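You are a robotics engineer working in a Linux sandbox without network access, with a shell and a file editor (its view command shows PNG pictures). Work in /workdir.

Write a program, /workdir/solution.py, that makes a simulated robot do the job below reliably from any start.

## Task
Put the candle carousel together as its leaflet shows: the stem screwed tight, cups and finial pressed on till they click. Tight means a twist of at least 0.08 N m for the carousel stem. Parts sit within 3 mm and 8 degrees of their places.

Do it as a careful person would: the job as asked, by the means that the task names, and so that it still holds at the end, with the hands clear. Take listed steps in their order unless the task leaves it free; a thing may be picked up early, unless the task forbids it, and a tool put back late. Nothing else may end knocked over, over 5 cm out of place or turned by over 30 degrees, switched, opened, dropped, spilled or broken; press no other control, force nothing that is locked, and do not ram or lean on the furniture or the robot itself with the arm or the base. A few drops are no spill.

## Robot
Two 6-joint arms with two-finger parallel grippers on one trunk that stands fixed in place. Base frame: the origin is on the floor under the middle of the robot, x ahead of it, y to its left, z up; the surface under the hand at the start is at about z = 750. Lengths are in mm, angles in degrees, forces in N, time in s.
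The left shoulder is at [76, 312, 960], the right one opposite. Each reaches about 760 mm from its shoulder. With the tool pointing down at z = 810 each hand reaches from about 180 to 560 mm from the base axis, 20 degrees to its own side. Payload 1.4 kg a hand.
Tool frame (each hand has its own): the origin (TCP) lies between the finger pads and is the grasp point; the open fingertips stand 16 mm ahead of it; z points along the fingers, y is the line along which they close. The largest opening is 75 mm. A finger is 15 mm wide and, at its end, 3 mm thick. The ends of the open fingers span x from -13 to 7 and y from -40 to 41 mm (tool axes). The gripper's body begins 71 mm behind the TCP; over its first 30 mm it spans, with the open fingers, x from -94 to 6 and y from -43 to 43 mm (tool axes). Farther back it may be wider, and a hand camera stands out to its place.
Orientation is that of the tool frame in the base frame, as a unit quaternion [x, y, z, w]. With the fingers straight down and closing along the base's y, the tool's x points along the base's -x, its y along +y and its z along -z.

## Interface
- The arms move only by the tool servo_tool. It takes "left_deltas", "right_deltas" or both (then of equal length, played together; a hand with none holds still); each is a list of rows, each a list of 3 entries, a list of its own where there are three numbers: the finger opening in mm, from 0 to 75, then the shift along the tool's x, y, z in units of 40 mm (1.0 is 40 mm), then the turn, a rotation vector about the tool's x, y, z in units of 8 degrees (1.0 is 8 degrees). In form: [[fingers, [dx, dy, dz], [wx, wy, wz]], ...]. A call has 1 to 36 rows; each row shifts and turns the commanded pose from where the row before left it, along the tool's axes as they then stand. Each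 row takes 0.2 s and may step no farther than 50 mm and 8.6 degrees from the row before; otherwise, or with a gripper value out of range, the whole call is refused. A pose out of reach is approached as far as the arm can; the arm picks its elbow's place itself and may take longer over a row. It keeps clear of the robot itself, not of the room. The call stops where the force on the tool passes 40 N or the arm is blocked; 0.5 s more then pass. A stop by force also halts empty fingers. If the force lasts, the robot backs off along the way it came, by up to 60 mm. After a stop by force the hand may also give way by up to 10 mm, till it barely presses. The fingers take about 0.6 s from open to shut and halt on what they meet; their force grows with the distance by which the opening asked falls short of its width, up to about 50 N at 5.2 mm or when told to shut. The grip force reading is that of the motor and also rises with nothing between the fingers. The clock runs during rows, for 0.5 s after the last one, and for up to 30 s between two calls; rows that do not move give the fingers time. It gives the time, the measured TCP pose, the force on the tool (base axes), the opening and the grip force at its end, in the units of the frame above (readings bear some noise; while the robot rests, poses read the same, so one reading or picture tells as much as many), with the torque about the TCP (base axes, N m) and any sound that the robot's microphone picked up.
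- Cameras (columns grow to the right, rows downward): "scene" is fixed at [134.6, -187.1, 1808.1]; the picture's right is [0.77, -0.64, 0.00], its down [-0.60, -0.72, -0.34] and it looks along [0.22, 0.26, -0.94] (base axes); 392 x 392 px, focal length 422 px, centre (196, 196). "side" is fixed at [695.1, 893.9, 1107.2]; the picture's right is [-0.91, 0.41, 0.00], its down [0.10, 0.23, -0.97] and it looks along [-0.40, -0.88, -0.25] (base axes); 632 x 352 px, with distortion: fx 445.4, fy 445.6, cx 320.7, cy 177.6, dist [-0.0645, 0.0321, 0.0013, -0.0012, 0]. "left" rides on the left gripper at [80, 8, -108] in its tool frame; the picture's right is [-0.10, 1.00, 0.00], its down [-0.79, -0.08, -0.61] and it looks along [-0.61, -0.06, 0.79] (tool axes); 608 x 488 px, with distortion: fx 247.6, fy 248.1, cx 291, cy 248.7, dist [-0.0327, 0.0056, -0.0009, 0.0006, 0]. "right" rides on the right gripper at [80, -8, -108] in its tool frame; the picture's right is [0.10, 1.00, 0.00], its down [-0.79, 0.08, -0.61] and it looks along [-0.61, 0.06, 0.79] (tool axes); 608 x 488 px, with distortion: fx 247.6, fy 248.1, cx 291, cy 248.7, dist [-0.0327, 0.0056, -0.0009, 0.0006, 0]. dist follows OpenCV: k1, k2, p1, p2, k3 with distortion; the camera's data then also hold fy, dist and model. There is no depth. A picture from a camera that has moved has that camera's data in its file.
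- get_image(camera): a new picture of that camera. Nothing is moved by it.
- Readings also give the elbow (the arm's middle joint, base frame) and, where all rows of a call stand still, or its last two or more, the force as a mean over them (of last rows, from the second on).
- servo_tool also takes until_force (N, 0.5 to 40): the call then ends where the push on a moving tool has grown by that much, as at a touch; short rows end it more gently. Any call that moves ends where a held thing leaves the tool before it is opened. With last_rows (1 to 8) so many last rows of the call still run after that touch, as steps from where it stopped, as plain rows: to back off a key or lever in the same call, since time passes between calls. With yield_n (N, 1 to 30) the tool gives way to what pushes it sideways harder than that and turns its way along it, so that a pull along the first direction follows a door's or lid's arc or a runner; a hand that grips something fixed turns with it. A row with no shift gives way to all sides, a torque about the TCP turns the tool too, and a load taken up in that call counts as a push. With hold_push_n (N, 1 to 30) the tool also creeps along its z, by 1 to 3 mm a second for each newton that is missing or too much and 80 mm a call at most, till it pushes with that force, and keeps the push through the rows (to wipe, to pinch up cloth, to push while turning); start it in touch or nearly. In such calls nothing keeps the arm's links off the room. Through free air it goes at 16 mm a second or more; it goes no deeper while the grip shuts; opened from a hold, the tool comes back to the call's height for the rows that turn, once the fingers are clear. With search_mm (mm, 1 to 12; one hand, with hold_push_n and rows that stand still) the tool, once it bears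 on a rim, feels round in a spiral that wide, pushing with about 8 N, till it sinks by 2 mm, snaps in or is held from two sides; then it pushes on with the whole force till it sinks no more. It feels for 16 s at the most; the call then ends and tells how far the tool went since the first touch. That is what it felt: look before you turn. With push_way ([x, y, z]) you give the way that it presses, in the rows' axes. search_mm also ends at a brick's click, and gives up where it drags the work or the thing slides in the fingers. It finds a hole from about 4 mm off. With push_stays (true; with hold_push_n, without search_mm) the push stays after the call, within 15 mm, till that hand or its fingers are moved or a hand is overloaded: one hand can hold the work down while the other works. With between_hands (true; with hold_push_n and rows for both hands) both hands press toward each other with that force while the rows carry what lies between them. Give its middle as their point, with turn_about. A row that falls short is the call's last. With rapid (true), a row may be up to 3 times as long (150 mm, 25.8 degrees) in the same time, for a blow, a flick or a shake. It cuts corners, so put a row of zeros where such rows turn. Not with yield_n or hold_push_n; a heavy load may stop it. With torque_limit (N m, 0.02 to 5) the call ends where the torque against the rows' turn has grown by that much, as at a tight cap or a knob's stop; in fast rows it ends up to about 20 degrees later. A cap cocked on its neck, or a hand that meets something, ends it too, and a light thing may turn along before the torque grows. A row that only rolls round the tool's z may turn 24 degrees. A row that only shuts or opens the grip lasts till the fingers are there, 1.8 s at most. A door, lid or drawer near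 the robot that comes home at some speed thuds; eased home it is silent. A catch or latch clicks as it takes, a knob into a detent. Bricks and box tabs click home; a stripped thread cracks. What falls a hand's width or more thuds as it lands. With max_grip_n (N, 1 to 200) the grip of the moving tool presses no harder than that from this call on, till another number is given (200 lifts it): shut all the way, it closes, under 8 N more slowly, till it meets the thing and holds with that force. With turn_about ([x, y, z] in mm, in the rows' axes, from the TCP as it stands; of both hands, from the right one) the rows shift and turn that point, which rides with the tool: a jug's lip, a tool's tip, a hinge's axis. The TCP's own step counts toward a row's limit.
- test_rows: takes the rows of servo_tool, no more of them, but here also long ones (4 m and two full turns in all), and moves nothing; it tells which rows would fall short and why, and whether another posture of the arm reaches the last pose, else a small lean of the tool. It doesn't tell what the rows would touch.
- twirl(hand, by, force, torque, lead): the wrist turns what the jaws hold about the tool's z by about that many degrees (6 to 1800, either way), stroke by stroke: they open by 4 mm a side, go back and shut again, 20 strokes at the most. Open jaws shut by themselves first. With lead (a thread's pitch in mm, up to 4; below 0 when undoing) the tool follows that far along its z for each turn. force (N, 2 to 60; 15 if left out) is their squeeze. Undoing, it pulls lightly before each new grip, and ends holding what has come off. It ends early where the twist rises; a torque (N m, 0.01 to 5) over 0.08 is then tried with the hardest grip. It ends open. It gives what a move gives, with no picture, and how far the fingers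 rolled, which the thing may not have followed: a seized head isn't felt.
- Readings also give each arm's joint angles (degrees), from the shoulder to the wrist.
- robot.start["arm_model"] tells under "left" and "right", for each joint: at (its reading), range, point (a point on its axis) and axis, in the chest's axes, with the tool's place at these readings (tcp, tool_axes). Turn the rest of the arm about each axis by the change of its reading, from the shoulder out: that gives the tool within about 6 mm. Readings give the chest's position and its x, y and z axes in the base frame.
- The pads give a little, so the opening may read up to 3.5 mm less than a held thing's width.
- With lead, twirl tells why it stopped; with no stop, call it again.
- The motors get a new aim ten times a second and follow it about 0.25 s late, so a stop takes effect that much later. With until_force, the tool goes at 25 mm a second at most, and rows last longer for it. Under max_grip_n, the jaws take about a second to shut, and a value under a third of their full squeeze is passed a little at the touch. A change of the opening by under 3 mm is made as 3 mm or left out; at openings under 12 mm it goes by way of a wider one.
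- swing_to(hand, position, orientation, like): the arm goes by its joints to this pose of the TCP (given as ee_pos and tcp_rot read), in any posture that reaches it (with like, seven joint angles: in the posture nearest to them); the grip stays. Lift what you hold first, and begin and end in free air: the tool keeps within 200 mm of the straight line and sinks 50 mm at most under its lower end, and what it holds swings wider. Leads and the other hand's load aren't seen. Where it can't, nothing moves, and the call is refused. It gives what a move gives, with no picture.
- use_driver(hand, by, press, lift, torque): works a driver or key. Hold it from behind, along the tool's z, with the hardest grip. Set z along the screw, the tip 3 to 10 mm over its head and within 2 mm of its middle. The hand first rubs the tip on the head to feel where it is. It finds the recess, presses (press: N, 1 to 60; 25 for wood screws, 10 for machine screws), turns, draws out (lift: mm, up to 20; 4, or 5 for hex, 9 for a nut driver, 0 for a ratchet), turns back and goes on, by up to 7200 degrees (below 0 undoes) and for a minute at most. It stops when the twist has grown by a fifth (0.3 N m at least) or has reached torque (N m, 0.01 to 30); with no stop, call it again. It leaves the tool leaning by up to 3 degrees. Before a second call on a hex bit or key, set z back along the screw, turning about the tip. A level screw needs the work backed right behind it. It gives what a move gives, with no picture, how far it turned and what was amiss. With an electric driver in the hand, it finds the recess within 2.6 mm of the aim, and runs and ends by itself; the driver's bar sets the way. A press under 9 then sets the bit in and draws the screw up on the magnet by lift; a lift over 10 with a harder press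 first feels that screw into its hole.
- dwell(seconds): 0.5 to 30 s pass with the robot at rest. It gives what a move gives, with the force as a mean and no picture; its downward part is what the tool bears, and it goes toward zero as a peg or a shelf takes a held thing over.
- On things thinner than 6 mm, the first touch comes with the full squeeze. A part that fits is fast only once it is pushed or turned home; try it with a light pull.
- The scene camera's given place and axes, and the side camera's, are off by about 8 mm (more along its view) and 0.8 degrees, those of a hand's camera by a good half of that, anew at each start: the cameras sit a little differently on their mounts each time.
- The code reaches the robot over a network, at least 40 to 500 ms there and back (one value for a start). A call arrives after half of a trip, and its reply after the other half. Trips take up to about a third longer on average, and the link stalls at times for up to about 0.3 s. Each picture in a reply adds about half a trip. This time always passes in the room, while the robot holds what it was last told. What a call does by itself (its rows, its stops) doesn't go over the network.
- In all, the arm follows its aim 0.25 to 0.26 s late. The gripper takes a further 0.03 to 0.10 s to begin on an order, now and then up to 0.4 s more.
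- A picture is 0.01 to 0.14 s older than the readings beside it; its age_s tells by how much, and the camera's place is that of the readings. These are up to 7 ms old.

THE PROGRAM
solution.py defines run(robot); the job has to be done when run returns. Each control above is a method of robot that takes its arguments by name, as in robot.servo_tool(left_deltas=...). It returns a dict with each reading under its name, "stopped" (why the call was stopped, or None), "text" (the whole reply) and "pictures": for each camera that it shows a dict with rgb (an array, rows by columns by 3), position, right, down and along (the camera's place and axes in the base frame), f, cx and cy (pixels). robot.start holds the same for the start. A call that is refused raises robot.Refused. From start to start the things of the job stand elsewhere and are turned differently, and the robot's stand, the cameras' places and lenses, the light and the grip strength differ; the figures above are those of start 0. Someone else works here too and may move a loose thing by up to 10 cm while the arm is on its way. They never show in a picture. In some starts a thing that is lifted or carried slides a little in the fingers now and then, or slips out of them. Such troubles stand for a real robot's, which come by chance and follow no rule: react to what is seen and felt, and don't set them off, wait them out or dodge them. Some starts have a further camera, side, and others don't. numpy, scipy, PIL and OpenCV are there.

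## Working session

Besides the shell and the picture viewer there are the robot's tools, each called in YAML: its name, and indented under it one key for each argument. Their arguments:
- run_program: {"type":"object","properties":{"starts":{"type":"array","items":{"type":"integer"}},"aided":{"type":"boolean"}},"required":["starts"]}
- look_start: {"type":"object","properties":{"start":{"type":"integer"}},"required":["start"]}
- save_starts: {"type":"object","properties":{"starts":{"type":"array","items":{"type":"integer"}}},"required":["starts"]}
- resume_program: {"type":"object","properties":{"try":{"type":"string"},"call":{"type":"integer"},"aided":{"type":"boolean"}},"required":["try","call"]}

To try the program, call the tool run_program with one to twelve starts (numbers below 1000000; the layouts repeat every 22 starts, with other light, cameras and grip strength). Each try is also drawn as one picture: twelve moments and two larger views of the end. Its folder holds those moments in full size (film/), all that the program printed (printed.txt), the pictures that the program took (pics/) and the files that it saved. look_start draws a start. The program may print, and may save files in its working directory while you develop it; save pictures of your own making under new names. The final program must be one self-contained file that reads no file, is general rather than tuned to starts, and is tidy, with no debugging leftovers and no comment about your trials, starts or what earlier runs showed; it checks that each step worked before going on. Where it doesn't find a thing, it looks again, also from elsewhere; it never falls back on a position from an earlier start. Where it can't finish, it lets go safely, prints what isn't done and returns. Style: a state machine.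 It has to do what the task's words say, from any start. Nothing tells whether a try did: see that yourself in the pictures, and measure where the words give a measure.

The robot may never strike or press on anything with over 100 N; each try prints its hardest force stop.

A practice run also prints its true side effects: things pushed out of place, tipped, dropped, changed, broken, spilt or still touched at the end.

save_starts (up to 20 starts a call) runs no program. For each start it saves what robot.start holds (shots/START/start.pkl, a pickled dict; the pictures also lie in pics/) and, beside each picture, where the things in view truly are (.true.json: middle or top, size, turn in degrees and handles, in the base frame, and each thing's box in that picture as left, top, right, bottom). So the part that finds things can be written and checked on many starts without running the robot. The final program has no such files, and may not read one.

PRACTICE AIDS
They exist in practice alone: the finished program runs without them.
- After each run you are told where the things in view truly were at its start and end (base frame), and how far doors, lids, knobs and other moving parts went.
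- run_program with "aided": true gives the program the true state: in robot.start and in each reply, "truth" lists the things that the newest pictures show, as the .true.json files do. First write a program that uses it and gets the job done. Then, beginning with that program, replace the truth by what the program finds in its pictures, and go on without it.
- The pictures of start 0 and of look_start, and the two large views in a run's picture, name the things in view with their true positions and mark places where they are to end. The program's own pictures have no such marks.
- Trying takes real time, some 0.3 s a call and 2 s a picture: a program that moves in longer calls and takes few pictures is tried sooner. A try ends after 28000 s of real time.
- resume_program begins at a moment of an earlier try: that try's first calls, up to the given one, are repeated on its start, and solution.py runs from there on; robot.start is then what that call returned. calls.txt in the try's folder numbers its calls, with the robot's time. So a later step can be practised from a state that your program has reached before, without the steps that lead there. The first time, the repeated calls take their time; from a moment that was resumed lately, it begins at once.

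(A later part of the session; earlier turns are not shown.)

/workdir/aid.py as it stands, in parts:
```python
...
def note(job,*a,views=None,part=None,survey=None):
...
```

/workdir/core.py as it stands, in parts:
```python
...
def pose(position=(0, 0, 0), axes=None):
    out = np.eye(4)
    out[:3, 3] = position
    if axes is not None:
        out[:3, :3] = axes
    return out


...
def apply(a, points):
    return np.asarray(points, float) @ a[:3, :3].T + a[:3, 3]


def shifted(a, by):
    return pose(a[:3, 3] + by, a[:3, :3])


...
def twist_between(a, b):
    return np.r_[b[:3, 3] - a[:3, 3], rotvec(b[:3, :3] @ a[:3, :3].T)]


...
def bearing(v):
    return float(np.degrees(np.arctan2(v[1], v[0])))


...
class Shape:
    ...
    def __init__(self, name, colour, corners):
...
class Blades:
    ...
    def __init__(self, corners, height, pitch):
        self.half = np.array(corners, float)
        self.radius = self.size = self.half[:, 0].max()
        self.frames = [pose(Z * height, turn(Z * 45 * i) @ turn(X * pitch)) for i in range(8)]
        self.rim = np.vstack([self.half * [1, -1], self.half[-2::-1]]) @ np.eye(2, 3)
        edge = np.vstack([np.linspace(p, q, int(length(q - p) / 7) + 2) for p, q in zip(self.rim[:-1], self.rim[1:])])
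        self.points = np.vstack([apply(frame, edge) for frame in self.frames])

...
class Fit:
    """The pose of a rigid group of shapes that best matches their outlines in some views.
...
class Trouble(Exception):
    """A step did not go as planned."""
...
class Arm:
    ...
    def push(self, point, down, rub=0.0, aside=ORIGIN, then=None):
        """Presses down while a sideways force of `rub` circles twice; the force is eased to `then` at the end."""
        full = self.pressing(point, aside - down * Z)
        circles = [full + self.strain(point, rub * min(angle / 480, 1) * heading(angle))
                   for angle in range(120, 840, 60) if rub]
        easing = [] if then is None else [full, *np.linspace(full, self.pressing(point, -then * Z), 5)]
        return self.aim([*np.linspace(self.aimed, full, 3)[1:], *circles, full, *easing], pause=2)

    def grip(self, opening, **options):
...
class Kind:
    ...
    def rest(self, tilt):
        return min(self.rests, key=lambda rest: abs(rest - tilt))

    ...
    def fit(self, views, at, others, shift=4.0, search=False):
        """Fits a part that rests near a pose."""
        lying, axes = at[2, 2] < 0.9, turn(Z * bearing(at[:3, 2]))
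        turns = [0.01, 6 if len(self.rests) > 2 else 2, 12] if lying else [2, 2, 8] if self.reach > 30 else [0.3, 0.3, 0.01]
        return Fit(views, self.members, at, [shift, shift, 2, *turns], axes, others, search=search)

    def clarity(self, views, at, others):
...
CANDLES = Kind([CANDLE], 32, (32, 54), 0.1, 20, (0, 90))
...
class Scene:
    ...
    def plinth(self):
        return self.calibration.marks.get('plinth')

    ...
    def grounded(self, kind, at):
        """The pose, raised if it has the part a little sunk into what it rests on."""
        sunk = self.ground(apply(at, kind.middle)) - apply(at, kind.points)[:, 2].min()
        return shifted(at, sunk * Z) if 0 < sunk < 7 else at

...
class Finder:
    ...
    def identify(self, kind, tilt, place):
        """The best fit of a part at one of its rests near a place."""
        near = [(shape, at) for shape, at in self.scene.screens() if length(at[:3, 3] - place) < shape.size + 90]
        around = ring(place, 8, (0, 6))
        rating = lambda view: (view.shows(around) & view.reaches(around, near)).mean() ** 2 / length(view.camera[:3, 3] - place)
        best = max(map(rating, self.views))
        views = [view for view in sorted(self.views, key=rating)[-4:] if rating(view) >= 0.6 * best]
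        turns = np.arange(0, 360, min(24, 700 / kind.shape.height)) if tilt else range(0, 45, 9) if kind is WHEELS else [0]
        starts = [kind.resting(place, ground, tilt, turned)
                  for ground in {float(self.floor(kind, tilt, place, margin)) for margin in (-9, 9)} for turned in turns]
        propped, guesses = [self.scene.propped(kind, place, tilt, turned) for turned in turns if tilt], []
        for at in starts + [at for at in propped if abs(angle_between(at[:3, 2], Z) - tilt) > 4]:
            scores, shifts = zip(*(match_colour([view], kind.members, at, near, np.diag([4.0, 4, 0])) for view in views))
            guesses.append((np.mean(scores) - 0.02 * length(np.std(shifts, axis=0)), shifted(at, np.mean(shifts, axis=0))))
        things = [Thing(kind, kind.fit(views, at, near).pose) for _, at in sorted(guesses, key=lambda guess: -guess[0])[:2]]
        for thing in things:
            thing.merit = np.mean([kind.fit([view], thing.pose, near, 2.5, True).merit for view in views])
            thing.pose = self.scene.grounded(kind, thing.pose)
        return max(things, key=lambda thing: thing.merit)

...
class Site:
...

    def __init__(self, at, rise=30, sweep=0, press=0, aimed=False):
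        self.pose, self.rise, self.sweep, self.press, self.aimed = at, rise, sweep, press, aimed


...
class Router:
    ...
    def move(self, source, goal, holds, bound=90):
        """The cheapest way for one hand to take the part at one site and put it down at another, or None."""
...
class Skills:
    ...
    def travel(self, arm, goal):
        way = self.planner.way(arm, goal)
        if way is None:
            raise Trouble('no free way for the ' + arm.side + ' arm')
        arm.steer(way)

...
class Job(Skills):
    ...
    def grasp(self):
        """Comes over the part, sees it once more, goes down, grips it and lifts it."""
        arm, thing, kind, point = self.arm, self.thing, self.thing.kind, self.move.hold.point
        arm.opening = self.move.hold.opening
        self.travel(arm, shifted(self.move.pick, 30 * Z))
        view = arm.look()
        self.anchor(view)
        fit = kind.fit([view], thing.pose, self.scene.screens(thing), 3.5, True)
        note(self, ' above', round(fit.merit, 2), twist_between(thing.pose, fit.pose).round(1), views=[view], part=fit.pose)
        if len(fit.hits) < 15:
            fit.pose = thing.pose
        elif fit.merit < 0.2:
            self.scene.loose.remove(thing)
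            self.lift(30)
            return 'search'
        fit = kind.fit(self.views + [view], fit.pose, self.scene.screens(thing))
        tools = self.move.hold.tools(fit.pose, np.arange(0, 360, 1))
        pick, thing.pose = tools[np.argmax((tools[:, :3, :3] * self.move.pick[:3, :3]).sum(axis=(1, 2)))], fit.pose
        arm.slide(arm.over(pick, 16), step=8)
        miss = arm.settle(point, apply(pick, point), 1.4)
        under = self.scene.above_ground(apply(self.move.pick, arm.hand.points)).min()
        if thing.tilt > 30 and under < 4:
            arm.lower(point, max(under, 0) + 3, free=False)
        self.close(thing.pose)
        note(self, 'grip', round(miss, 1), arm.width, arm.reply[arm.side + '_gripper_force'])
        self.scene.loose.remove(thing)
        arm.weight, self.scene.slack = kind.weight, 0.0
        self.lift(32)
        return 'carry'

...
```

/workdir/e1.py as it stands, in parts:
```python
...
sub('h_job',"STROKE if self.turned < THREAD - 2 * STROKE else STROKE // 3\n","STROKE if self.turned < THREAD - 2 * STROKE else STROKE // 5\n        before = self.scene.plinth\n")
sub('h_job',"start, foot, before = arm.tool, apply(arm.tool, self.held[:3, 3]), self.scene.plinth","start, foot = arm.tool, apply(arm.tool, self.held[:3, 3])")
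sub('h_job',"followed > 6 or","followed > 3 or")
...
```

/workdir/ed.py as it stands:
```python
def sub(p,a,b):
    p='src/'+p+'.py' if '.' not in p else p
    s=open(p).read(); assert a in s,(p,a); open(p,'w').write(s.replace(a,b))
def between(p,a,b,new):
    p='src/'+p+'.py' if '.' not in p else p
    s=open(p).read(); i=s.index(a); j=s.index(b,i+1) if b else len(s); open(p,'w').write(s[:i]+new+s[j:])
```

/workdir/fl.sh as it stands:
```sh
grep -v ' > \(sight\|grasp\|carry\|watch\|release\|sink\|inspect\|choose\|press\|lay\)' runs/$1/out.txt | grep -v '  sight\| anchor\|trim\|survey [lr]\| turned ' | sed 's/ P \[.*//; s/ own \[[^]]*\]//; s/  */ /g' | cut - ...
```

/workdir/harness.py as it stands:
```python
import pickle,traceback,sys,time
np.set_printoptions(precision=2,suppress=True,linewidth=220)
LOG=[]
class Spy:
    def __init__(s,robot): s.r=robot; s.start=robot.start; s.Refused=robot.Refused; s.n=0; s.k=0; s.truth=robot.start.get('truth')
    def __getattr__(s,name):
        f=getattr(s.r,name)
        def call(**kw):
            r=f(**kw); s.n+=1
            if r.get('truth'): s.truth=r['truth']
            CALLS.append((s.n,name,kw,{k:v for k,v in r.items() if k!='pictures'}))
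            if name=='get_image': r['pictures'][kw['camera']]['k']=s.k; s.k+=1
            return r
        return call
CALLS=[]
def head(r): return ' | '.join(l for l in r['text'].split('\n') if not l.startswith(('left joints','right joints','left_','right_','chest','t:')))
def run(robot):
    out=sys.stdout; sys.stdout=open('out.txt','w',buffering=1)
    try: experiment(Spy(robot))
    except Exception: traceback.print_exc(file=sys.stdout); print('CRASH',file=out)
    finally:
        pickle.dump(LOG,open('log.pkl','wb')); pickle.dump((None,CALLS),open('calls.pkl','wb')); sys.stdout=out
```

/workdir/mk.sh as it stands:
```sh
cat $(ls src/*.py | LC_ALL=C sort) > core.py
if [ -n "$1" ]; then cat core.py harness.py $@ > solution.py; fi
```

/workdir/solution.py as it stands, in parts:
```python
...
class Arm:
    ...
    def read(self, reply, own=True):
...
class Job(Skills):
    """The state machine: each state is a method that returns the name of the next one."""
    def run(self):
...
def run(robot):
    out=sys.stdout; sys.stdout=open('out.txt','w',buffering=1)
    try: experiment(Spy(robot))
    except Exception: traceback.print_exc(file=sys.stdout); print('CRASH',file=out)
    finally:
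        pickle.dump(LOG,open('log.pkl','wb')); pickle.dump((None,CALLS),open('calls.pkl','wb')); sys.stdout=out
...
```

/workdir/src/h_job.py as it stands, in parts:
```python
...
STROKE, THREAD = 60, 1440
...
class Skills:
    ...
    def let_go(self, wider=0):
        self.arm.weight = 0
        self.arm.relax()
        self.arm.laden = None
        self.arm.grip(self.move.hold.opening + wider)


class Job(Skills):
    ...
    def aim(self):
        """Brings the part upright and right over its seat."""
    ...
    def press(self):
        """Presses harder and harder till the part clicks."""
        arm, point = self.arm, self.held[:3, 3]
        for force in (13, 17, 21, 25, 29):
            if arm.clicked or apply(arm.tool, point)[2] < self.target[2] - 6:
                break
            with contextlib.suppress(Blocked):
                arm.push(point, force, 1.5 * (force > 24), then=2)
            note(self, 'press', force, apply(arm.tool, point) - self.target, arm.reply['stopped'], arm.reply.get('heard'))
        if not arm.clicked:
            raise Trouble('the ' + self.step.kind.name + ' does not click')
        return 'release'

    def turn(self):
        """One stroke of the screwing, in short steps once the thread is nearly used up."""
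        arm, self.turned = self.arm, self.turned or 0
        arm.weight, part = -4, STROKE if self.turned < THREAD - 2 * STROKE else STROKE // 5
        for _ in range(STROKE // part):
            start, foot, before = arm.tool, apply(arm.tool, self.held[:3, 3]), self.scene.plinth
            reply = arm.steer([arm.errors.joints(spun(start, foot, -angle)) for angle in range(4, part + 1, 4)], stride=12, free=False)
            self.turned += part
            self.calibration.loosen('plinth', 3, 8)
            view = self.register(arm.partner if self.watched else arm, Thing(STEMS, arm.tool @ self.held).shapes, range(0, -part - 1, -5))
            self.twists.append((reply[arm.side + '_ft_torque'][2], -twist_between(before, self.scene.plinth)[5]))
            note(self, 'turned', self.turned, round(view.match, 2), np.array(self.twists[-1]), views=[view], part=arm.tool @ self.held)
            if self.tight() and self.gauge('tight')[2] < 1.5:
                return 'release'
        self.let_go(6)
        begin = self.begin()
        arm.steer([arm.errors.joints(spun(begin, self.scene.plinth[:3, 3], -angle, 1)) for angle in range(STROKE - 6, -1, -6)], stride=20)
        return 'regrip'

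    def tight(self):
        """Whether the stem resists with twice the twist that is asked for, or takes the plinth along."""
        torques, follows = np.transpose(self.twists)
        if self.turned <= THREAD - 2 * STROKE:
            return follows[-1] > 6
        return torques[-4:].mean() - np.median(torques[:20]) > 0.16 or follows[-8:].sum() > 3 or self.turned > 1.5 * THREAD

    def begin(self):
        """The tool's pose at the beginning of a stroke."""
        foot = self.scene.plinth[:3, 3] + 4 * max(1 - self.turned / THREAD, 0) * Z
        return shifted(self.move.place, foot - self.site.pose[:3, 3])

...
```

View /workdir/v1.png

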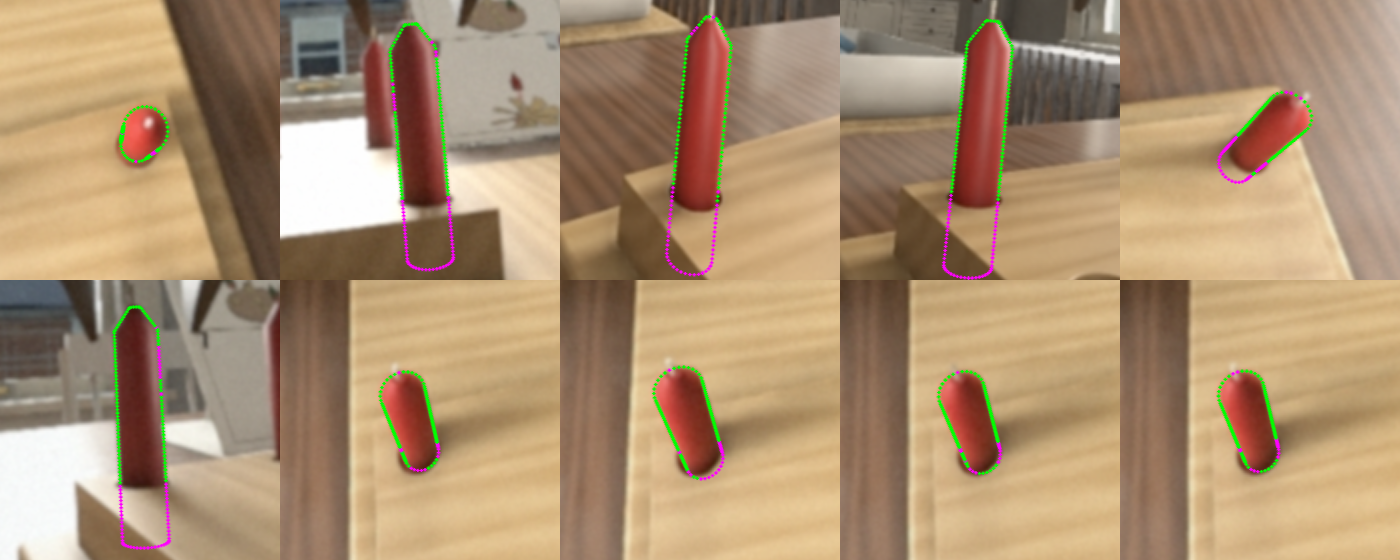

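```bash
cd /workdir; export OMP_NUM_THREADS=1; python - <<'E'
from ed import *
sub('f_scene','''        """Fits a part that rests near a pose."""''','''        """Fits a part that rests near a pose; a candle may lean in its rack."""''')
sub('f_scene','''        return Fit(views, self.members, at, [shift, shift, 2, *turns], axes, others, search=search)
''','''        fit = Fit(views, self.members, at, [shift, shift, 2, *turns], axes, others, search=search)
        if self is CANDLES and not lying and fit.merit < 0.55:
            leaning = Fit(views, self.members, at, [shift, shift, 2, 6, 6, 0.01], axes, others, search=search)
            return leaning if leaning.merit > fit.merit + 0.1 else fit
        return fit
''')
sub('g_plan','def __init__(self, at, rise=30,','def __init__(self, at, rise=38,')
sub('h_job','self.travel(arm, shifted(self.move.pick, 30 * Z))','self.travel(arm, shifted(self.move.pick, 38 * Z))')
sub('fz_find','''            thing.pose = self.scene.grounded(kind, thing.pose)
''','''            thing.merit -= 0.1 * (tilt > 0 and abs(thing.tilt - kind.rest(thing.tilt)) > 12)
            thing.pose = self.scene.grounded(kind, thing.pose)
''')
E
sh fl.sh 036_start100 | awk '$1>280 && $1<655' | cut -c1-120;
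```

```text
289 tight m [0.92 0.73 0.64] miss [ 0.62 0.16 -1.25] lean [-0.23 0.11] T [552, -59, 841] -33 0
292 choose cup [581. 104. 780.] 0 l c30 l-50 a10 0/50>-43/49 seat 30 
295 target cup 0.78 [ 4. -9.4 -1.7 0.1 0.1 0. ] T [563, 117, 780] -95 0
297 above 0.35 [-2.6 0. -0.7 0. -0. 0. ] T [563, 117, 780] -95 0
301 grip 1.8 17.8 54.3 
306 hover m [0.66 0.79 0.32] miss [ 5.07 -4.5 34. ] lean [-3.24 1.02] T [605, -18, 818] -142 3
309 hover m [0.63 0.81 0.35] miss [ 4.85 -3.87 23.88] lean [-0.73 0.37] T [606, -17, 808] -142 2
321 landed m [0.68 0.76 0.42] miss [ 1.54 -0.84 6.54] lean [ 0.24 -0.32] T [603, -14, 791] -142 0
322 > recover cpu 84
331 hover m [0.67 0.83 0.36] miss [ 7.09 0.92 28.72] lean [-0.32 -2.02] T [607, -12, 813] -161 3
334 hover m [0.57 0.78 0.37] miss [ 3.87 -2.39 20.29] lean [ 0.38 -1.66] T [604, -16, 805] -162 1
337 hover m [0.54 0.78 0.35] miss [-2.52 -0.41 8.4 ] lean [ 0.93 -0.75] T [598, -14, 793] -162 1
347 landed m [0.56 0.81 0.34] miss [ 0.82 -0.47 6.95] lean [ 0.47 -0.88] T [601, -14, 791] -162 1
348 > recover cpu 90
356 hover m [0.63 0.81 0.36] miss [ 2.12 -1.68 19.07] lean [-0.71 0.26] T [602, -15, 804] -162 3
365 landed m [0.55 0.81 0.35] miss [ 0.35 -0.67 6.63] lean [-0.1 -0.19] T [600, -14, 791] -162 2
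366 > recover cpu 94
376 laid 0.25 [ -0.2 -2.6 0.1 -0.4 -1.3 -70.4] 
379 choose cup [320. 58. 764.] 0 l c30 l-50 a10 -59/50>-44/49 seat 30 
381 target cup 0.74 [-0. -1.3 0.4 -0.1 0. 0. ] T [297, 72, 764] -179 0
383 above 0.41 [-1.6 -2.6 0.7 -0.1 0. -0. ] T [297, 72, 764] -179 0
387 grip 2.3 17.3 54.1 
392 hover m [0.59 0.8 0.34] miss [ 6.77 -0.46 28.38] lean [-1.63 0.11] T [606, -14, 813] -160 3
399 landed m [0.62 0.79 0.34] miss [-0.08 -1.23 6.41] lean [-0.29 -0.06] T [601, -15, 791] -156 1
402 landed m [0.66 0.81 0.3 ] miss [ 0.27 -1.22 6.47] lean [-0.16 -0.15] T [601, -15, 791] -156 1
406 hover m [0.63 0.79 0.39] miss [ 0.13 -0.89 10.52] lean [-0.17 0.04] T [601, -14, 795] -156 1
414 landed m [0.69 0.78 0.3 ] miss [1.85 1.26 0.8 ] lean [ 0.56 -0.46] T [602, -12, 785] -155 0
415 press 13 [3.56 0.33 0.8 ] None None 
416 press 17 [ 3.38 0.34 -0.27] None snap 
419 choose cup [471. 167. 782.] 0 r c26 l-39 a10 50/39>35/40 seat 26 
423 target cup 0.75 [ 6.3 -5. 0.9 -0. 0.1 -0. ] T [451, 182, 780] -51 0
425 above 0.73 [-4.4 3.9 -0.7 -0.1 0. -0. ] T [451, 182, 780] -51 0
433 grip 1.3 16.8 53.8 
438 hover m [0.72 0.48 0.42] miss [ 9.97 -5.43 21.66] lean [-3.08 -1.62] T [609, -114, 806] -76 3
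441 hover m [0.76 0.49 0.48] miss [ 2.39 1.72 15.97] lean [-1.05 0.34] T [602, -107, 800] -76 2
453 landed m [0.71 0.52 0.48] miss [-0.6 -0.15 1.17] lean [0.27 1.19] T [599, -108, 785] -76 2
454 press 13 [0.83 0.22 1.58] None None 
455 press 17 [0.1 0.19 0.26] None snap 
458 choose cup [587. 146. 780.] 0 l c21 l-29 a7 -20/29>-44/29 seat 21 
463 target cup 0.83 [-2.5 -0.4 0.6 0. -0.1 0. ] T [557, 170, 780] 90 0
463 > search cpu 114
479 found cup 0.54 [526. 39. 765.] 59 
479 choose cup [585. 145. 780.] 0 l c21 l-29 a7 -19/29>-44/29 seat 21 
481 target cup 0.84 [-0.7 -3.7 -0.4 0.1 -0.1 0. ] T [557, 170, 780] 90 0
483 above 0.74 [-0. 1.8 0.5 0.1 0.1 0. ] T [557, 170, 780] 90 0
490 grip 1.4 17.0 54.0 
496 hover m [0.63 0.73 0.51] miss [ 0.38 -7.22 25.14] lean [-1.74 1.19] T [507, -17, 809] 66 2
511 landed m [0.56 0.72 0.46] miss [0.44 0.91 1.07] lean [-0.88 -1.43] T [507, -10, 785] 67 1
512 press 13 [ 1.15 -0.03 1.14] None None 
513 press 17 [ 0.57 -0.43 0.08] None snap 
516 choose cup [526. 39. 765.] 59 r c33 l19 a7 92/39>95/20 seat 33 
519 target cup 0.73 [-0.1 -1.2 0.9 -2.6 -0.1 0.2] T [504, 61, 765] 173 56
521 above 0.45 [-1.6 3.5 -0. -0.3 -0. 0. ] T [504, 61, 765] 173 56
527 grip 0.7 17.0 54.3 
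533 hover m [0.85 0.47 0.49] miss [ 6.04 -4.89 16.91] lean [-1.07 -1.7 ] T [510, -110, 801] -14 3
545 landed m [0.84 0.5 0.49] miss [-0.29 -0.43 1.66] lean [ 1.16 -2.95] T [504, -106, 786] -14 3
546 press 13 [0.09 0.06 0.03] None snap 
549 choose tree [ 394. -220. 763.] 89 l c34 l-59 a13 -13/31>15/59 seat 34 
554 target tree 0.58 [-0.9 -9.8 1.9 -0. 0.6 -5.2] T [383, -210, 763] -86 90
556 above 0.83 [-0.2 0.4 0.3 -0. -0.8 2.5] T [383, -210, 763] -86 90
562 grip 1.7 25.0 26.4 
568 hover m [0.45 0.63 0.43] miss [ 5.08 -0.92 26.38] lean [-1.16 2.21] T [560, 10, 825] 6 2
581 landed m [0.43 0.64 0.49] miss [ 0.43 -0.44 12.74] lean [0.97 0.82] T [557, 9, 812] 5 1
584 landed m [0.35 0.69 0.48] miss [ 0.11 1.17 11.93] lean [ 1.9 -0.14] T [557, 9, 812] 5 1
588 hover m [0.5 0.64 0.45] miss [ 1.98 -1.47 23.43] lean [0. 1.23] T [558, 8, 823] 5 1
595 landed m [0.42 0.59 0.5 ] miss [-0.04 -0.1 12.56] lean [ 2.12 -0.18] T [557, 9, 812] 5 1
598 landed m [0.46 0.64 0.5 ] miss [ 0.39 -0.54 12.77] lean [1.43 0.22] T [557, 9, 812] 5 1
602 hover m [0.48 0.64 0.46] miss [ 1.35 -1.63 24.12] lean [0.28 1.13] T [558, 8, 823] 5 1
608 landed m [0.42 0.64 0.49] miss [-0.54 -0.81 12.69] lean [1.93 0.36] T [556, 9, 812] 5 1
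611 landed m [0.41 0.65 0.51] miss [-0.21 -1.31 13.32] lean [ 1.49 -1.13] T [556, 9, 812] 5 1
616 hover m [0.46 0.66 0.48] miss [ 1.03 -0.5 20.38] lean [ 3.8 -0.04] T [557, 9, 820] 5 1
620 hover m [0.44 0.68 0.48] miss [ 2.04 -2.26 21.88] lean [-0.19 0.6 ] T [556, 7, 821] 5 3
627 landed m [0.47 0.67 0.38] miss [-0.55 -1.62 12.04] lean [1.04 0.08] T [554, 8, 812] 4 2
630 landed m [0.37 0.66 0.46] miss [ 0.19 -1.11 13.03] lean [-4.61 -1.87] T [554, 8, 812] 5 2
634 hover m [0.45 0.68 0.41] miss [ 1.51 -2.84 26.92] lean [0.27 0.54] T [556, 7, 826] 5 3
642 landed m [0.39 0.69 0.43] miss [-0.03 1.34 3.41] lean [-2.04 -2.38] T [554, 11, 804] 5 2
646 sunk m [0.39 0.7 0.42] miss [0.02 0.9 0.45] lean [ 0.41 -0.12] T [556, 12, 799] 5 1
651 check tree 0.63 132 [-0.2 0.1 -0.3 -0.3 0.6 0. ] T [555, 11, 799] 5 0
651 > search cpu 172
651 choose tree [ 405. -324. 763.] 91 r c17 l39 a13 7/51>-80/39 [ 320. -150. 750.] 47 
654 target tree 0.81 [-3. -6.2 1.4 -0.1 0.8 -1.2] T [396, -314, 763] -81 90
```

```bash
cd /workdir; sh fl.sh 036_start73 | awk '($1>0 && $1<60) || ($1>340 && $1<445) || /^[a-z]/' | cut -c1-120;  sh fl.sh 036_start81 | awk '$1>705' | cut -c1-120
```

```text
33 found vane wheel 0.67 [470. -90. 779.] 0 
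33 found stem 0.76 [ 431. -220. 872.] 0 
33 found tree 0.71 [ 583. -138. 764.] 90 
33 found tree 0.71 [ 431. -170. 793.] 0 
33 found candle 0.78 [511. 388. 799.] 0 
33 found candle 0.78 [421. 385. 799.] 0 
33 found candle 0.77 [420. 435. 800.] 0 
33 found candle 0.76 [509. 437. 800.] 0 
33 found cup 0.79 [508. 333. 780.] 0 
33 found cup 0.78 [453. 336. 781.] 0 
33 found cup 0.51 [420. 229. 766.] 62 
33 found finial 0.79 [ 476. -181. 776.] 89 
33 surveyed 
33 > search cpu 54
58 found cup 0.58 [488. 223. 764.] 111 
58 choose stem [ 436. -216. 868.] 0 r c5 l-50 a2 29/49>71/49 seat 5 
341 press 13 [-0.01 -0.36 1.32] None None 
342 press 17 [-0.2 -0.68 0.52] None snap 
345 choose cup [506. 335. 780.] 0 l c19 l-19 a10 0/19>-22/19 seat 19 
348 target cup 0.83 [-0.3 -0.4 0.5 0.1 0. -0. ] T [511, 327, 780] 92 0
350 above 0.54 [ 2.8 2.2 1. -0. 0.1 -0. ] T [511, 327, 780] 92 0
356 grip 1.1 18.1 59.8 
362 hover m [0.7 0.44 0.6 ] miss [ 3.75 -8.78 23.68] lean [-0.89 0.23] T [548, 36, 808] 69 2
371 landed m [0.66 0.43 0.55] miss [ 0.35 -0.41 0.82] lean [-0.24 -2.08] T [544, 45, 785] 69 2
372 press 13 [ 0.63 -0.98 0.01] None snap 
375 choose cup [411. 230. 767.] 67 l c26 l-39 a10 77/27>-12/39 seat 26 
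378 target cup 0.67 [ 0.1 -0.7 0.6 -4.2 -0.1 0.7] T [416, 223, 766] -2 62
grasp: no free way for the left arm
378 > recover cpu 106
382 > search cpu 106
382 choose cup [412. 230. 768.] 62 l c24 l-29 a10 92/32>-42/29 seat 24 
384 target cup 0.71 [ 0.6 -0.1 0.2 0. 0. 0. ] T [416, 223, 766] -2 62
grasp: no free way for the left arm
384 > recover cpu 108
388 > search cpu 108
388 choose cup [412. 230. 768.] 63 l c25 l-39 a10 76/23>-12/39 seat 25 
390 target cup 0.71 [-0.5 0.1 -0.5 -0.1 -0. 0.6] T [416, 223, 766] -2 62
393 above 0.57 [-0.3 1.1 0.3 -1.1 -0.1 1. ] T [416, 223, 766] -2 62
399 grip 1.2 16.9 60.2 
405 hover m [0.72 0.73 0.43] miss [ 7.53 -1.55 22.14] lean [-3.12 0.95] T [462, 145, 806] 53 3
414 landed m [0.66 0.73 0.38] miss [-0.45 0.16 0.71] lean [-0.16 0.1 ] T [454, 147, 785] 53 0
415 press 13 [ 0.38 -0.22 1.28] None None 
416 press 17 [ 0.48 -0.16 -0.01] None snap 
419 choose cup [485. 222. 765.] 110 l c9 l-110 a10 0/0>-90/50 [320. -48. 758.] 63 
423 target cup 0.52 [0.7 0.2 0.4 2.3 0.5 0.9] T [488, 214, 764] 126 112
426 above 0.69 [-0.9 2.5 0.8 -1.8 -0.4 1.2] T [488, 214, 764] 126 112
432 grip 1.0 30.9 10.3 
438 laid 0.38 [ 1.8 -1.5 3.8 -0.7 -0.6 -0.1] 
441 choose cup [322. -61. 765.] 59 r c18 l9 a7 90/49>-22/9 seat 18 
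444 target cup 0.83 [-1. 2.4 1.9 -1.9 0. 6.7] T [317, -65, 765] -122 56
end cpu 332.08283868
707 sunk m [0.83 0.75 0.4 ] miss [ 0.14 -0.51 -0.2 ] lean [-0.6 0.95] T [491, -50, 891] -91 1
712 check vane wheel 0.41 205 [-0. -0.3 0.3 0.9 -0.9 -0.1] T [491, -50, 891] -91 0
712 > search cpu 232
712 choose finial [ 601. -307. 758.] 91 r c36 l-99 a13 1/19>104/19 [311. 51. 758.] 116 
718 target finial 0.75 [-1.3 -1. 2.3 -1. -0.6 0.5] T [607, -292, 758] 31 90
720 above 0.68 [-1.9 0.2 -2.3 -0. -0. 0.2] T [607, -292, 758] 31 90
729 grip 2.1 27.2 0.1 
745 laid 0.4 [ 12.1 13.2 14.9 -11.6 -15.8 -0.6] 
748 choose finial [332. 73. 758.] 90 l c47 l-59 a13 -135/30>-51/59 seat 47 
752 target finial 0.19 [ 2.3 -0.3 -0.1 0.1 -0.1 6.4] T [333, 85, 758] -166 90
752 > search cpu 245
756 found finial 0.74 [335. 72. 760.] 91 
756 choose finial [335. 72. 760.] 91 l c45 l39 a13 -77/50>-102/39 seat 45 
758 target finial 0.81 [-1.6 1.1 2.1 1. 0.2 -0.4] T [333, 85, 758] -166 90
760 above 0.61 [-0.1 3.2 -1.7 -0.3 -0.1 -0.2] T [333, 85, 758] -166 90
765 grip 1.1 14.6 54.8 
771 hover m [0.29 0.78 0.59] miss [ 0.31 -1.53 28.5 ] lean [-2.22 0.73] T [491, -51, 945] 56 3
781 landed m [0.2 0.79 0.6 ] miss [-2.41 -1.18 8.68] lean [2.18 8.62] T [490, -49, 925] 56 2
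785 hover m [0.21 0.81 0.51] miss [-2.33 -0.68 19.26] lean [1.35 4.93] T [490, -49, 936] 56 2
788 hover m [0.33 0.81 0.5 ] miss [ 1.4 -1.14 24.72] lean [-1.85 -0.04] T [491, -52, 942] 56 7
798 landed m [0.19 0.8 0.59] miss [-1.44 -0.01 2.19] lean [-2.42 -8.22] T [490, -52, 918] 55 7
799 press 13 [-0.9 -0.29 1.4 ] None None 
800 press 17 [-2.45 -1.5 0.58] None None 
801 press 21 [-2.77 -2.36 0.69] None snap 
805 > review cpu 259
811 check tree 0.8 70 [-0.1 -0.4 -0. 0. 0.3 -0. ] T [491, 19, 799] -102 0
811 check tree 0.57 50 [-0.6 -0.2 0.8 -0.4 -0.2 0. ] T [491, -120, 799] 79 0
811 check candle 0.79 81 [-0.8 -0.5 0.3 -0.2 1.1 0. ] T [539, -2, 815] 49 0
811 check candle 0.73 114 [-0.2 0.5 0.7 0.9 0.3 -0. ] T [539, -98, 815] 78 0
811 check candle 0.8 74 [ 0.5 -0.7 0.6 -0.4 -0.2 -0. ] T [443, -2, 815] 59 0
811 check candle 0.83 76 [-0.5 -0.1 0.5 1.1 0.2 -0. ] T [443, -98, 815] 48 0
end cpu 269.690278532
```

```bash
cd /workdir; for d in runs/036_*; do echo $d; grep ' turned ' $d/out.txt | sed 's/  */ /g' | awk '{print}' | sed 's/^[0-9]* turned //; s/ T \[[^]]*\]/ T/; s/P \[[^]]*\]/P/' | tail -n 12 | tr '\n' ';' | cut -c1-600; echo; grep ' turned ' $d/out.txt | head -20 | sed 's/.*turned [0-9]* [0-9.]* \[ *//' | awk '{print $1}' | sort -n | awk '{a[NR]=$1} END {print "median",a[10], a[1], a[NR]}'; done
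```

```text
runs/036_start100
1356 0.74 [0.02 0.12] T 62 0 P -90;1368 0.73 [ 0.03 -0.06] T 51 0 P -90;1380 0.67 [0.05 0.08] T 40 0 P -90;1392 0.72 [-0.01 0.03] T 28 0 P -90;1404 0.65 [-0.01 -0.06] T 16 0 P -90;1416 0.68 [ 0.01 -0.1 ] T 4 0 P -90;1428 0.75 [0. 0.24] T -7 0 P -90;1440 0.75 [ 0.07 -0.13] T -18 0 P -90;1452 0.74 [0.08 0.13] T -29 0 P -90;1464 0.73 [ 0.3 -0.06] T -32 0 P -90;1476 0.7 [0.21 1.08] T -33 0 P -92;1488 0.73 [0.29 0.02] T -33 0 P -92;

median 0.01 -0.02 0.06
runs/036_start47
1356 0.69 [0.04 0.03] T 67 0 P -95;1368 0.7 [0.04 0.01] T 56 0 P -95;1380 0.74 [-0.03 -0.01] T 44 0 P -95;1392 0.71 [-0.03 0.08] T 33 0 P -95;1404 0.74 [-0.02 -0. ] T 22 0 P -95;1416 0.71 [-0.01 0.02] T 10 0 P -95;1428 0.7 [ 0.02 -0.03] T -2 0 P -95;1440 0.73 [-0.01 -0. ] T -13 0 P -95;1452 0.69 [0.08 0.1 ] T -25 0 P -95;1464 0.64 [0.22 0.1 ] T -35 0 P -95;1476 0.68 [0.25 1.25] T -36 0 P -96;1488 0.69 [0.3 3.37] T -39 0 P -100;

median 0.01 -0.03 0.06
runs/036_start64
1368 0.7 [ 0. -0.] T 85 0 P -90;1380 0.77 [-0.02 0.01] T 73 0 P -90;1392 0.68 [ 0.01 -0.01] T 62 0 P -90;1404 0.73 [0.03 0.01] T 50 0 P -90;1416 0.74 [0.07 0.02] T 38 0 P -90;1428 0.68 [ 0.01 -0. ] T 27 0 P -90;1440 0.75 [ 0.05 -0. ] T 16 0 P -90;1452 0.76 [0.08 0.04] T 4 0 P -90;1464 0.69 [ 0.06 -0.01] T -6 0 P -90;1476 0.79 [0.31 0.06] T -11 0 P -90;1488 0.74 [0.22 0.05] T -11 0 P -90;1500 0.8 [0.37 0.92] T -12 0 P -91;

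median 0.02 -0.02 0.06
runs/036_start65
1344 0.8 [ 0. -0.01] T 92 0 P -86;1356 0.77 [0.02 0.06] T 81 0 P -86;1368 0.81 [0.06 0.03] T 69 0 P -86;1380 0.83 [ 0.02 -0.08] T 57 0 P -86;1392 0.74 [ 0.01 -0.02] T 46 0 P -86;1404 0.75 [0.01 0.02] T 34 0 P -86;1416 0.81 [0.04 0.05] T 22 0 P -86;1428 0.82 [0.02 0.07] T 11 0 P -86;1440 0.8 [ 0.09 -0.03] T 0 0 P -86;1452 0.8 [ 0.04 -0.02] T -11 0 P -86;1464 0.82 [0.35 0.06] T -17 0 P -86;1476 0.8 [0.31 1.33] T -18 0 P -87;

median 0.01 -0.03 0.07
runs/036_start73
1344 0.8 [-0.06 0. ] T 53 0 P -90;1356 0.83 [ 0.02 -0.04] T 41 0 P -90;1368 0.82 [0.01 0.11] T 30 0 P -90;1380 0.8 [ 0.06 -0.1 ] T 18 0 P -90;1392 0.8 [-0.03 0.02] T 7 0 P -90;1404 0.82 [0.01 0.01] T -5 0 P -90;1416 0.82 [ 0. -0.02] T -16 0 P -90;1428 0.82 [ 0.05 -0.02] T -27 0 P -90;1440 0.8 [0.06 0.05] T -38 0 P -90;1452 0.74 [ 0.23 -0.18] T -49 0 P -90;1464 0.72 [0.34 0.14] T -49 0 P -90;1476 0.73 [0.46 3.12] T -52 0 P -93;

median 0.03 -0.01 0.06
runs/036_start81
720 0.77 [ 0.03 -0.12] T 14 0 P -90;780 0.75 [-0.02 0.61] T -45 0 P -90;840 0.75 [ 0. -0.08] T -105 0 P -90;900 0.79 [-0.01 -0.07] T -165 0 P -90;960 0.78 [0.03 0.6 ] T 136 0 P -90;1020 0.77 [-0.03 0.44] T 76 0 P -90;1080 0.77 [0.06 0.32] T 16 0 P -90;1140 0.72 [0.02 0.39] T -44 0 P -90;1200 0.74 [0.03 0.42] T -103 0 P -90;1260 0.78 [0.03 0.36] T -163 0 P -90;1320 0.79 [0.03 0.22] T 137 0 P -90;1332 0.77 [0.04 0.32] T 126 0 P -90;

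median 0.01 -0.03 0.06
```

```bash
cd /workdir; for d in runs/03[2-6]_*; do echo -n "$d "; grep ' turned ' $d/out.txt | sed 's/\[ */[/g; s/  */ /g' | sed 's/^[0-9]* turned //; s/ T \[[^]]*\]/ T/; s/P \[[^]]*\]/P/' | tail -n 5 | awk '{printf "%s %s %s T%s P%s; ",$1,$3,$4,$(NF-3),$NF}'; echo; done
```

```text
runs/032_start50 1452 [-0.1 0.2 T2 P-92; 1464 [-0.1 0.1 T-3 P-92; 1476 [-0.6 -0.2 T-4 P-93; 1488 [-1.2 -0.2 T-6 P-94; 1500 [-0.7 -0.2 T-7 P-95; 
runs/032_start52 1632 [-0.5 -0.3 T-7 P-87; 1644 [-0.1 -0. T-7 P-87; 1656 [-0.9 0.2 T-9 P-89; 1668 [-0.2 0.1 T-9 P-89; 1680 [-1.2 1. T-10 P-90; 
runs/032_start54 1440 [0.1 -0. T-15 P95; 1452 [0.2 0. T-25 P95; 1464 [-1.2 -0. T-26 P94; 1476 [-0.2 -0.1 T-26 P93; 1488 [-2.2 0.7 T-30 P90; 
runs/032_start55 1416 [0. -0.1 T-13 P87; 1428 [-0. 0. T-25 P87; 1440 [-0. 0.1 T-36 P87; 1452 [-0.4 0.2 T-44 P86; 1464 [-1.8 1.1 T-47 P83; 
runs/032_start58 1656 [-0.2 0.3 T-27 P174; 1668 [0.1 0.3 T-27 P174; 1680 [-0.5 0.2 T-28 P173; 1692 [0.1 -0.7 T-29 P173; 1704 [-5. -0.1 T-33 P168; 
runs/032_start66 1752 [-0.1 0.5 T-8 P-97; 1764 [-0.2 -0.2 T-8 P-97; 1776 [-1. -0.3 T-9 P-98; 1788 [0.3 -0.2 T-10 P-99; 1800 [-4.8 5.8 T-17 P-106; 
runs/033_start45 1428 [0.03 -0.01] T18 P-88; 1440 [0.1 0.04] T7 P-88; 1452 [0.11 -0.02] T-5 P-88; 1464 [0.17 0.1 T-8 P-88; 1476 [0.31 0.02] T-8 P-88; 
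runs/033_start46 1428 [0.04 -0.01] T25 P-91; 1440 [0.06 0.07] T14 P-91; 1452 [0.11 0.18] T3 P-91; 1464 [0.29 0.55] T0 P-91; 1476 [0.37 2.78] T-3 P-94; 
runs/033_start48 1416 [0.02 0.05] T-22 P-90; 1428 [0.07 0.01] T-33 P-90; 1440 [0.08 0.03] T-45 P-90; 1452 [0.41 1.39] T-51 P-91; 1464 [0.34 5.53] T-57 P-97; 
runs/033_start49 1416 [-0.02 0.02] T-22 P-90; 1428 [0.08 -0.02] T-34 P-90; 1440 [0.12 -0.21] T-45 P-90; 1452 [0.39 1.2 T-52 P-91; 1464 [0.55 5.86] T-58 P-97; 
runs/033_start51 1416 [0.03 0.05] T-17 P-90; 1428 [-0.04 -0.04] T-29 P-90; 1440 [0.06 0.03] T-40 P-90; 1452 [0.33 0.89] T-50 P-91; 1464 [0.39 8.47] T-59 P-99; 
runs/033_start56 
runs/034_start53 1428 [0.02 0.05] T-2 P-91; 1440 [0.07 0.1 T-14 P-91; 1452 [0.1 0.03] T-25 P-91; 1464 [0.34 0.01] T-33 P-91; 1476 [0.37 1.63] T-34 P-93; 
runs/034_start57 1416 [0.03 -0.01] T-3 P-91; 1428 [0.08 0.04] T-14 P-91; 1440 [0.08 0.03] T-25 P-91; 1452 [0.31 0.5 T-33 P-92; 1464 [0.18 0.06] T-33 P-92; 
runs/034_start59 
runs/034_start78 1428 [-0.02 -0.02] T-7 P-90; 1440 [0. 0.02] T-18 P-90; 1452 [0.09 0.07] T-29 P-90; 1464 [0.3 -0.01] T-35 P-91; 1476 [0.48 2.2 T-37 P-93; 
runs/035_start60 1452 [0.03 -0.03] T62 P-80; 1464 [0.13 0.02] T52 P-80; 1476 [0.31 0.07] T51 P-80; 1488 [0.2 0.24] T50 P-81; 1500 [0.34 0.06] T50 P-81; 
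runs/035_start61 1428 [0.02 0.06] T27 P-86; 1440 [-0.01 0.15] T15 P-86; 1452 [0.1 -0.01] T4 P-86; 1464 [0.19 0.13] T-5 P-86; 1476 [0.33 5.59] T-11 P-92; 
runs/035_start62 1428 [-0.05 0.15] T46 P178; 1440 [0.09 0.04] T35 P178; 1452 [0.17 0.07] T29 P178; 1464 [0.34 1.44] T28 P177; 1476 [0.33 2.59] T25 P174; 
runs/035_start63 1428 [0.01 0.05] T62 P-167; 1440 [0.07 -0. T51 P-167; 1452 [0.04 0.03] T39 P-167; 1464 [0.28 0.08] T30 P-167; 1476 [0.28 4.3 T26 P-172; 
runs/036_start100 1440 [0.07 -0.13] T-18 P-90; 1452 [0.08 0.13] T-29 P-90; 1464 [0.3 -0.06] T-32 P-90; 1476 [0.21 1.08] T-33 P-92; 1488 [0.29 0.02] T-33 P-92; 
runs/036_start47 1440 [-0.01 -0. T-13 P-95; 1452 [0.08 0.1 T-25 P-95; 1464 [0.22 0.1 T-35 P-95; 1476 [0.25 1.25] T-36 P-96; 1488 [0.3 3.37] T-39 P-100; 
runs/036_start64 1452 [0.08 0.04] T4 P-90; 1464 [0.06 -0.01] T-6 P-90; 1476 [0.31 0.06] T-11 P-90; 1488 [0.22 0.05] T-11 P-90; 1500 [0.37 0.92] T-12 P-91; 
runs/036_start65 1428 [0.02 0.07] T11 P-86; 1440 [0.09 -0.03] T0 P-86; 1452 [0.04 -0.02] T-11 P-86; 1464 [0.35 0.06] T-17 P-86; 1476 [0.31 1.33] T-18 P-87; 
runs/036_start73 1428 [0.05 -0.02] T-27 P-90; 1440 [0.06 0.05] T-38 P-90; 1452 [0.23 -0.18] T-49 P-90; 1464 [0.34 0.14] T-49 P-90; 1476 [0.46 3.12] T-52 P-93; 
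runs/036_start81 1140 [0.02 0.39] T-44 P-90; 1200 [0.03 0.42] T-103 P-90; 1260 [0.03 0.36] T-163 P-90; 1320 [0.03 0.22] T137 P-90; 1332 [0.04 0.32] T126 P-90; 
```

```bash
cd /workdir; export OMP_NUM_THREADS=1; python - <<'E'
from ed import *
sub('h_job',"start, foot, before = arm.tool, apply(arm.tool, self.held[:3, 3]), self.scene.plinth","start, foot = arm.tool, apply(arm.tool, self.held[:3, 3])")
sub('h_job',"-twist_between(before, self.scene.plinth)[5]))","bearing(self.scene.plinth[:3, 0])))")
between('h_job','    def tight(self):','    def begin(self)','''    def tight(self):
        """Whether the stem resists with well over the twist that is asked for, or takes the plinth along."""
        torques, yaws = np.transpose(self.twists)
        twists, yaws = torques - np.median(torques[:20]), np.unwrap(yaws, period=360)
        if self.turned <= THREAD - 2 * STROKE:
            return yaws[-2:][0] - yaws[-1] > 8
        along = yaws[-7] - yaws[-1]
        return along > (2 if twists[-3:].mean() > 0.12 else 10) or twists[-5:].mean() > 0.2

''')
sub('h_job','''        self.let_go(6)
        begin''','''        if self.turned > 2 * THREAD:
            self.turned = None
            raise Trouble('the stem does not get tight')
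        self.let_go(6)
        begin''')
sub('h_job','''            with contextlib.suppress(Blocked):
                arm.push(point, force, 1.5 * (force > 24), then=2)
''','''            arm.push(point, force, 1.5 * (force > 24), then=2)
''')
sub('d_arm','''        return self.aim([*np.linspace(self.aimed, full, 3)[1:], *circles, full, *easing], pause=2)
''','''        with contextlib.suppress(Blocked):
            self.aim([*np.linspace(self.aimed, full, 3)[1:], *circles, full, *easing], pause=2)
''')
E
sed -n '/def turn(self)/,/def begin/p' src/h_job.py
```

```text
    def turn(self):
        """One stroke of the screwing, in short steps once the thread is nearly used up."""
        arm, self.turned = self.arm, self.turned or 0
        arm.weight, part = -4, STROKE if self.turned < THREAD - 2 * STROKE else STROKE // 5
        for _ in range(STROKE // part):
            start, foot = arm.tool, apply(arm.tool, self.held[:3, 3])
            reply = arm.steer([arm.errors.joints(spun(start, foot, -angle)) for angle in range(4, part + 1, 4)], stride=12, free=False)
            self.turned += part
            self.calibration.loosen('plinth', 3, 8)
            view = self.register(arm.partner if self.watched else arm, Thing(STEMS, arm.tool @ self.held).shapes, range(0, -part - 1, -5))
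            self.twists.append((reply[arm.side + '_ft_torque'][2], bearing(self.scene.plinth[:3, 0])))
            note(self, 'turned', self.turned, round(view.match, 2), np.array(self.twists[-1]), views=[view], part=arm.tool @ self.held)
            if self.tight() and self.gauge('tight')[2] < 1.5:
                return 'release'
        if self.turned > 2 * THREAD:
            self.turned = None
            raise Trouble('the stem does not get tight')
        self.let_go(6)
        begin = self.begin()
        arm.steer([arm.errors.joints(spun(begin, self.scene.plinth[:3, 3], -angle, 1)) for angle in range(STROKE - 6, -1, -6)], stride=20)
        return 'regrip'

    def tight(self):
        """Whether the stem resists with well over the twist that is asked for, or takes the plinth along."""
        torques, yaws = np.transpose(self.twists)
        twists, yaws = torques - np.median(torques[:20]), np.unwrap(yaws, period=360)
        if self.turned <= THREAD - 2 * STROKE:
            return yaws[-2:][0] - yaws[-1] > 8
        along = yaws[-7] - yaws[-1]
        return along > (2 if twists[-3:].mean() > 0.12 else 10) or twists[-5:].mean() > 0.2

    def begin(self):
```

```bash
cd /workdir; export OMP_NUM_THREADS=1; python - <<'E'
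from ed import *
sub('h_job',"or twists[-5:].mean() > 0.2\n","or twists[-5:].mean() > 0.2 or self.turned > 1.5 * THREAD\n")
sub('h_job',"'the stem does not get tight'","'the stem does not take the thread'")
E
cat > x13.py <<'E'
STOP=lambda job,state:job.robot.n>1500 or job.tries['search']>25 or job.tries['recover']>10
class Resurvey(Job):
    done=False
    def choose(self):
        if not self.done and len(self.scene.fitted)==(7 if self.robot.start['left_ee_pos'][0]*10%2<1 else 11):
            self.done=True; note(self,'DROP resurvey'); return 'survey'
        return Job.choose(self)
def experiment(robot):
    try: Resurvey(robot).run()
    except SystemExit: pass
    print('end cpu',time.process_time())
E
sh mk.sh aid.py x13.py; python -c "import ast;ast.parse(open('solution.py').read())"
```

```text
(no output)
```

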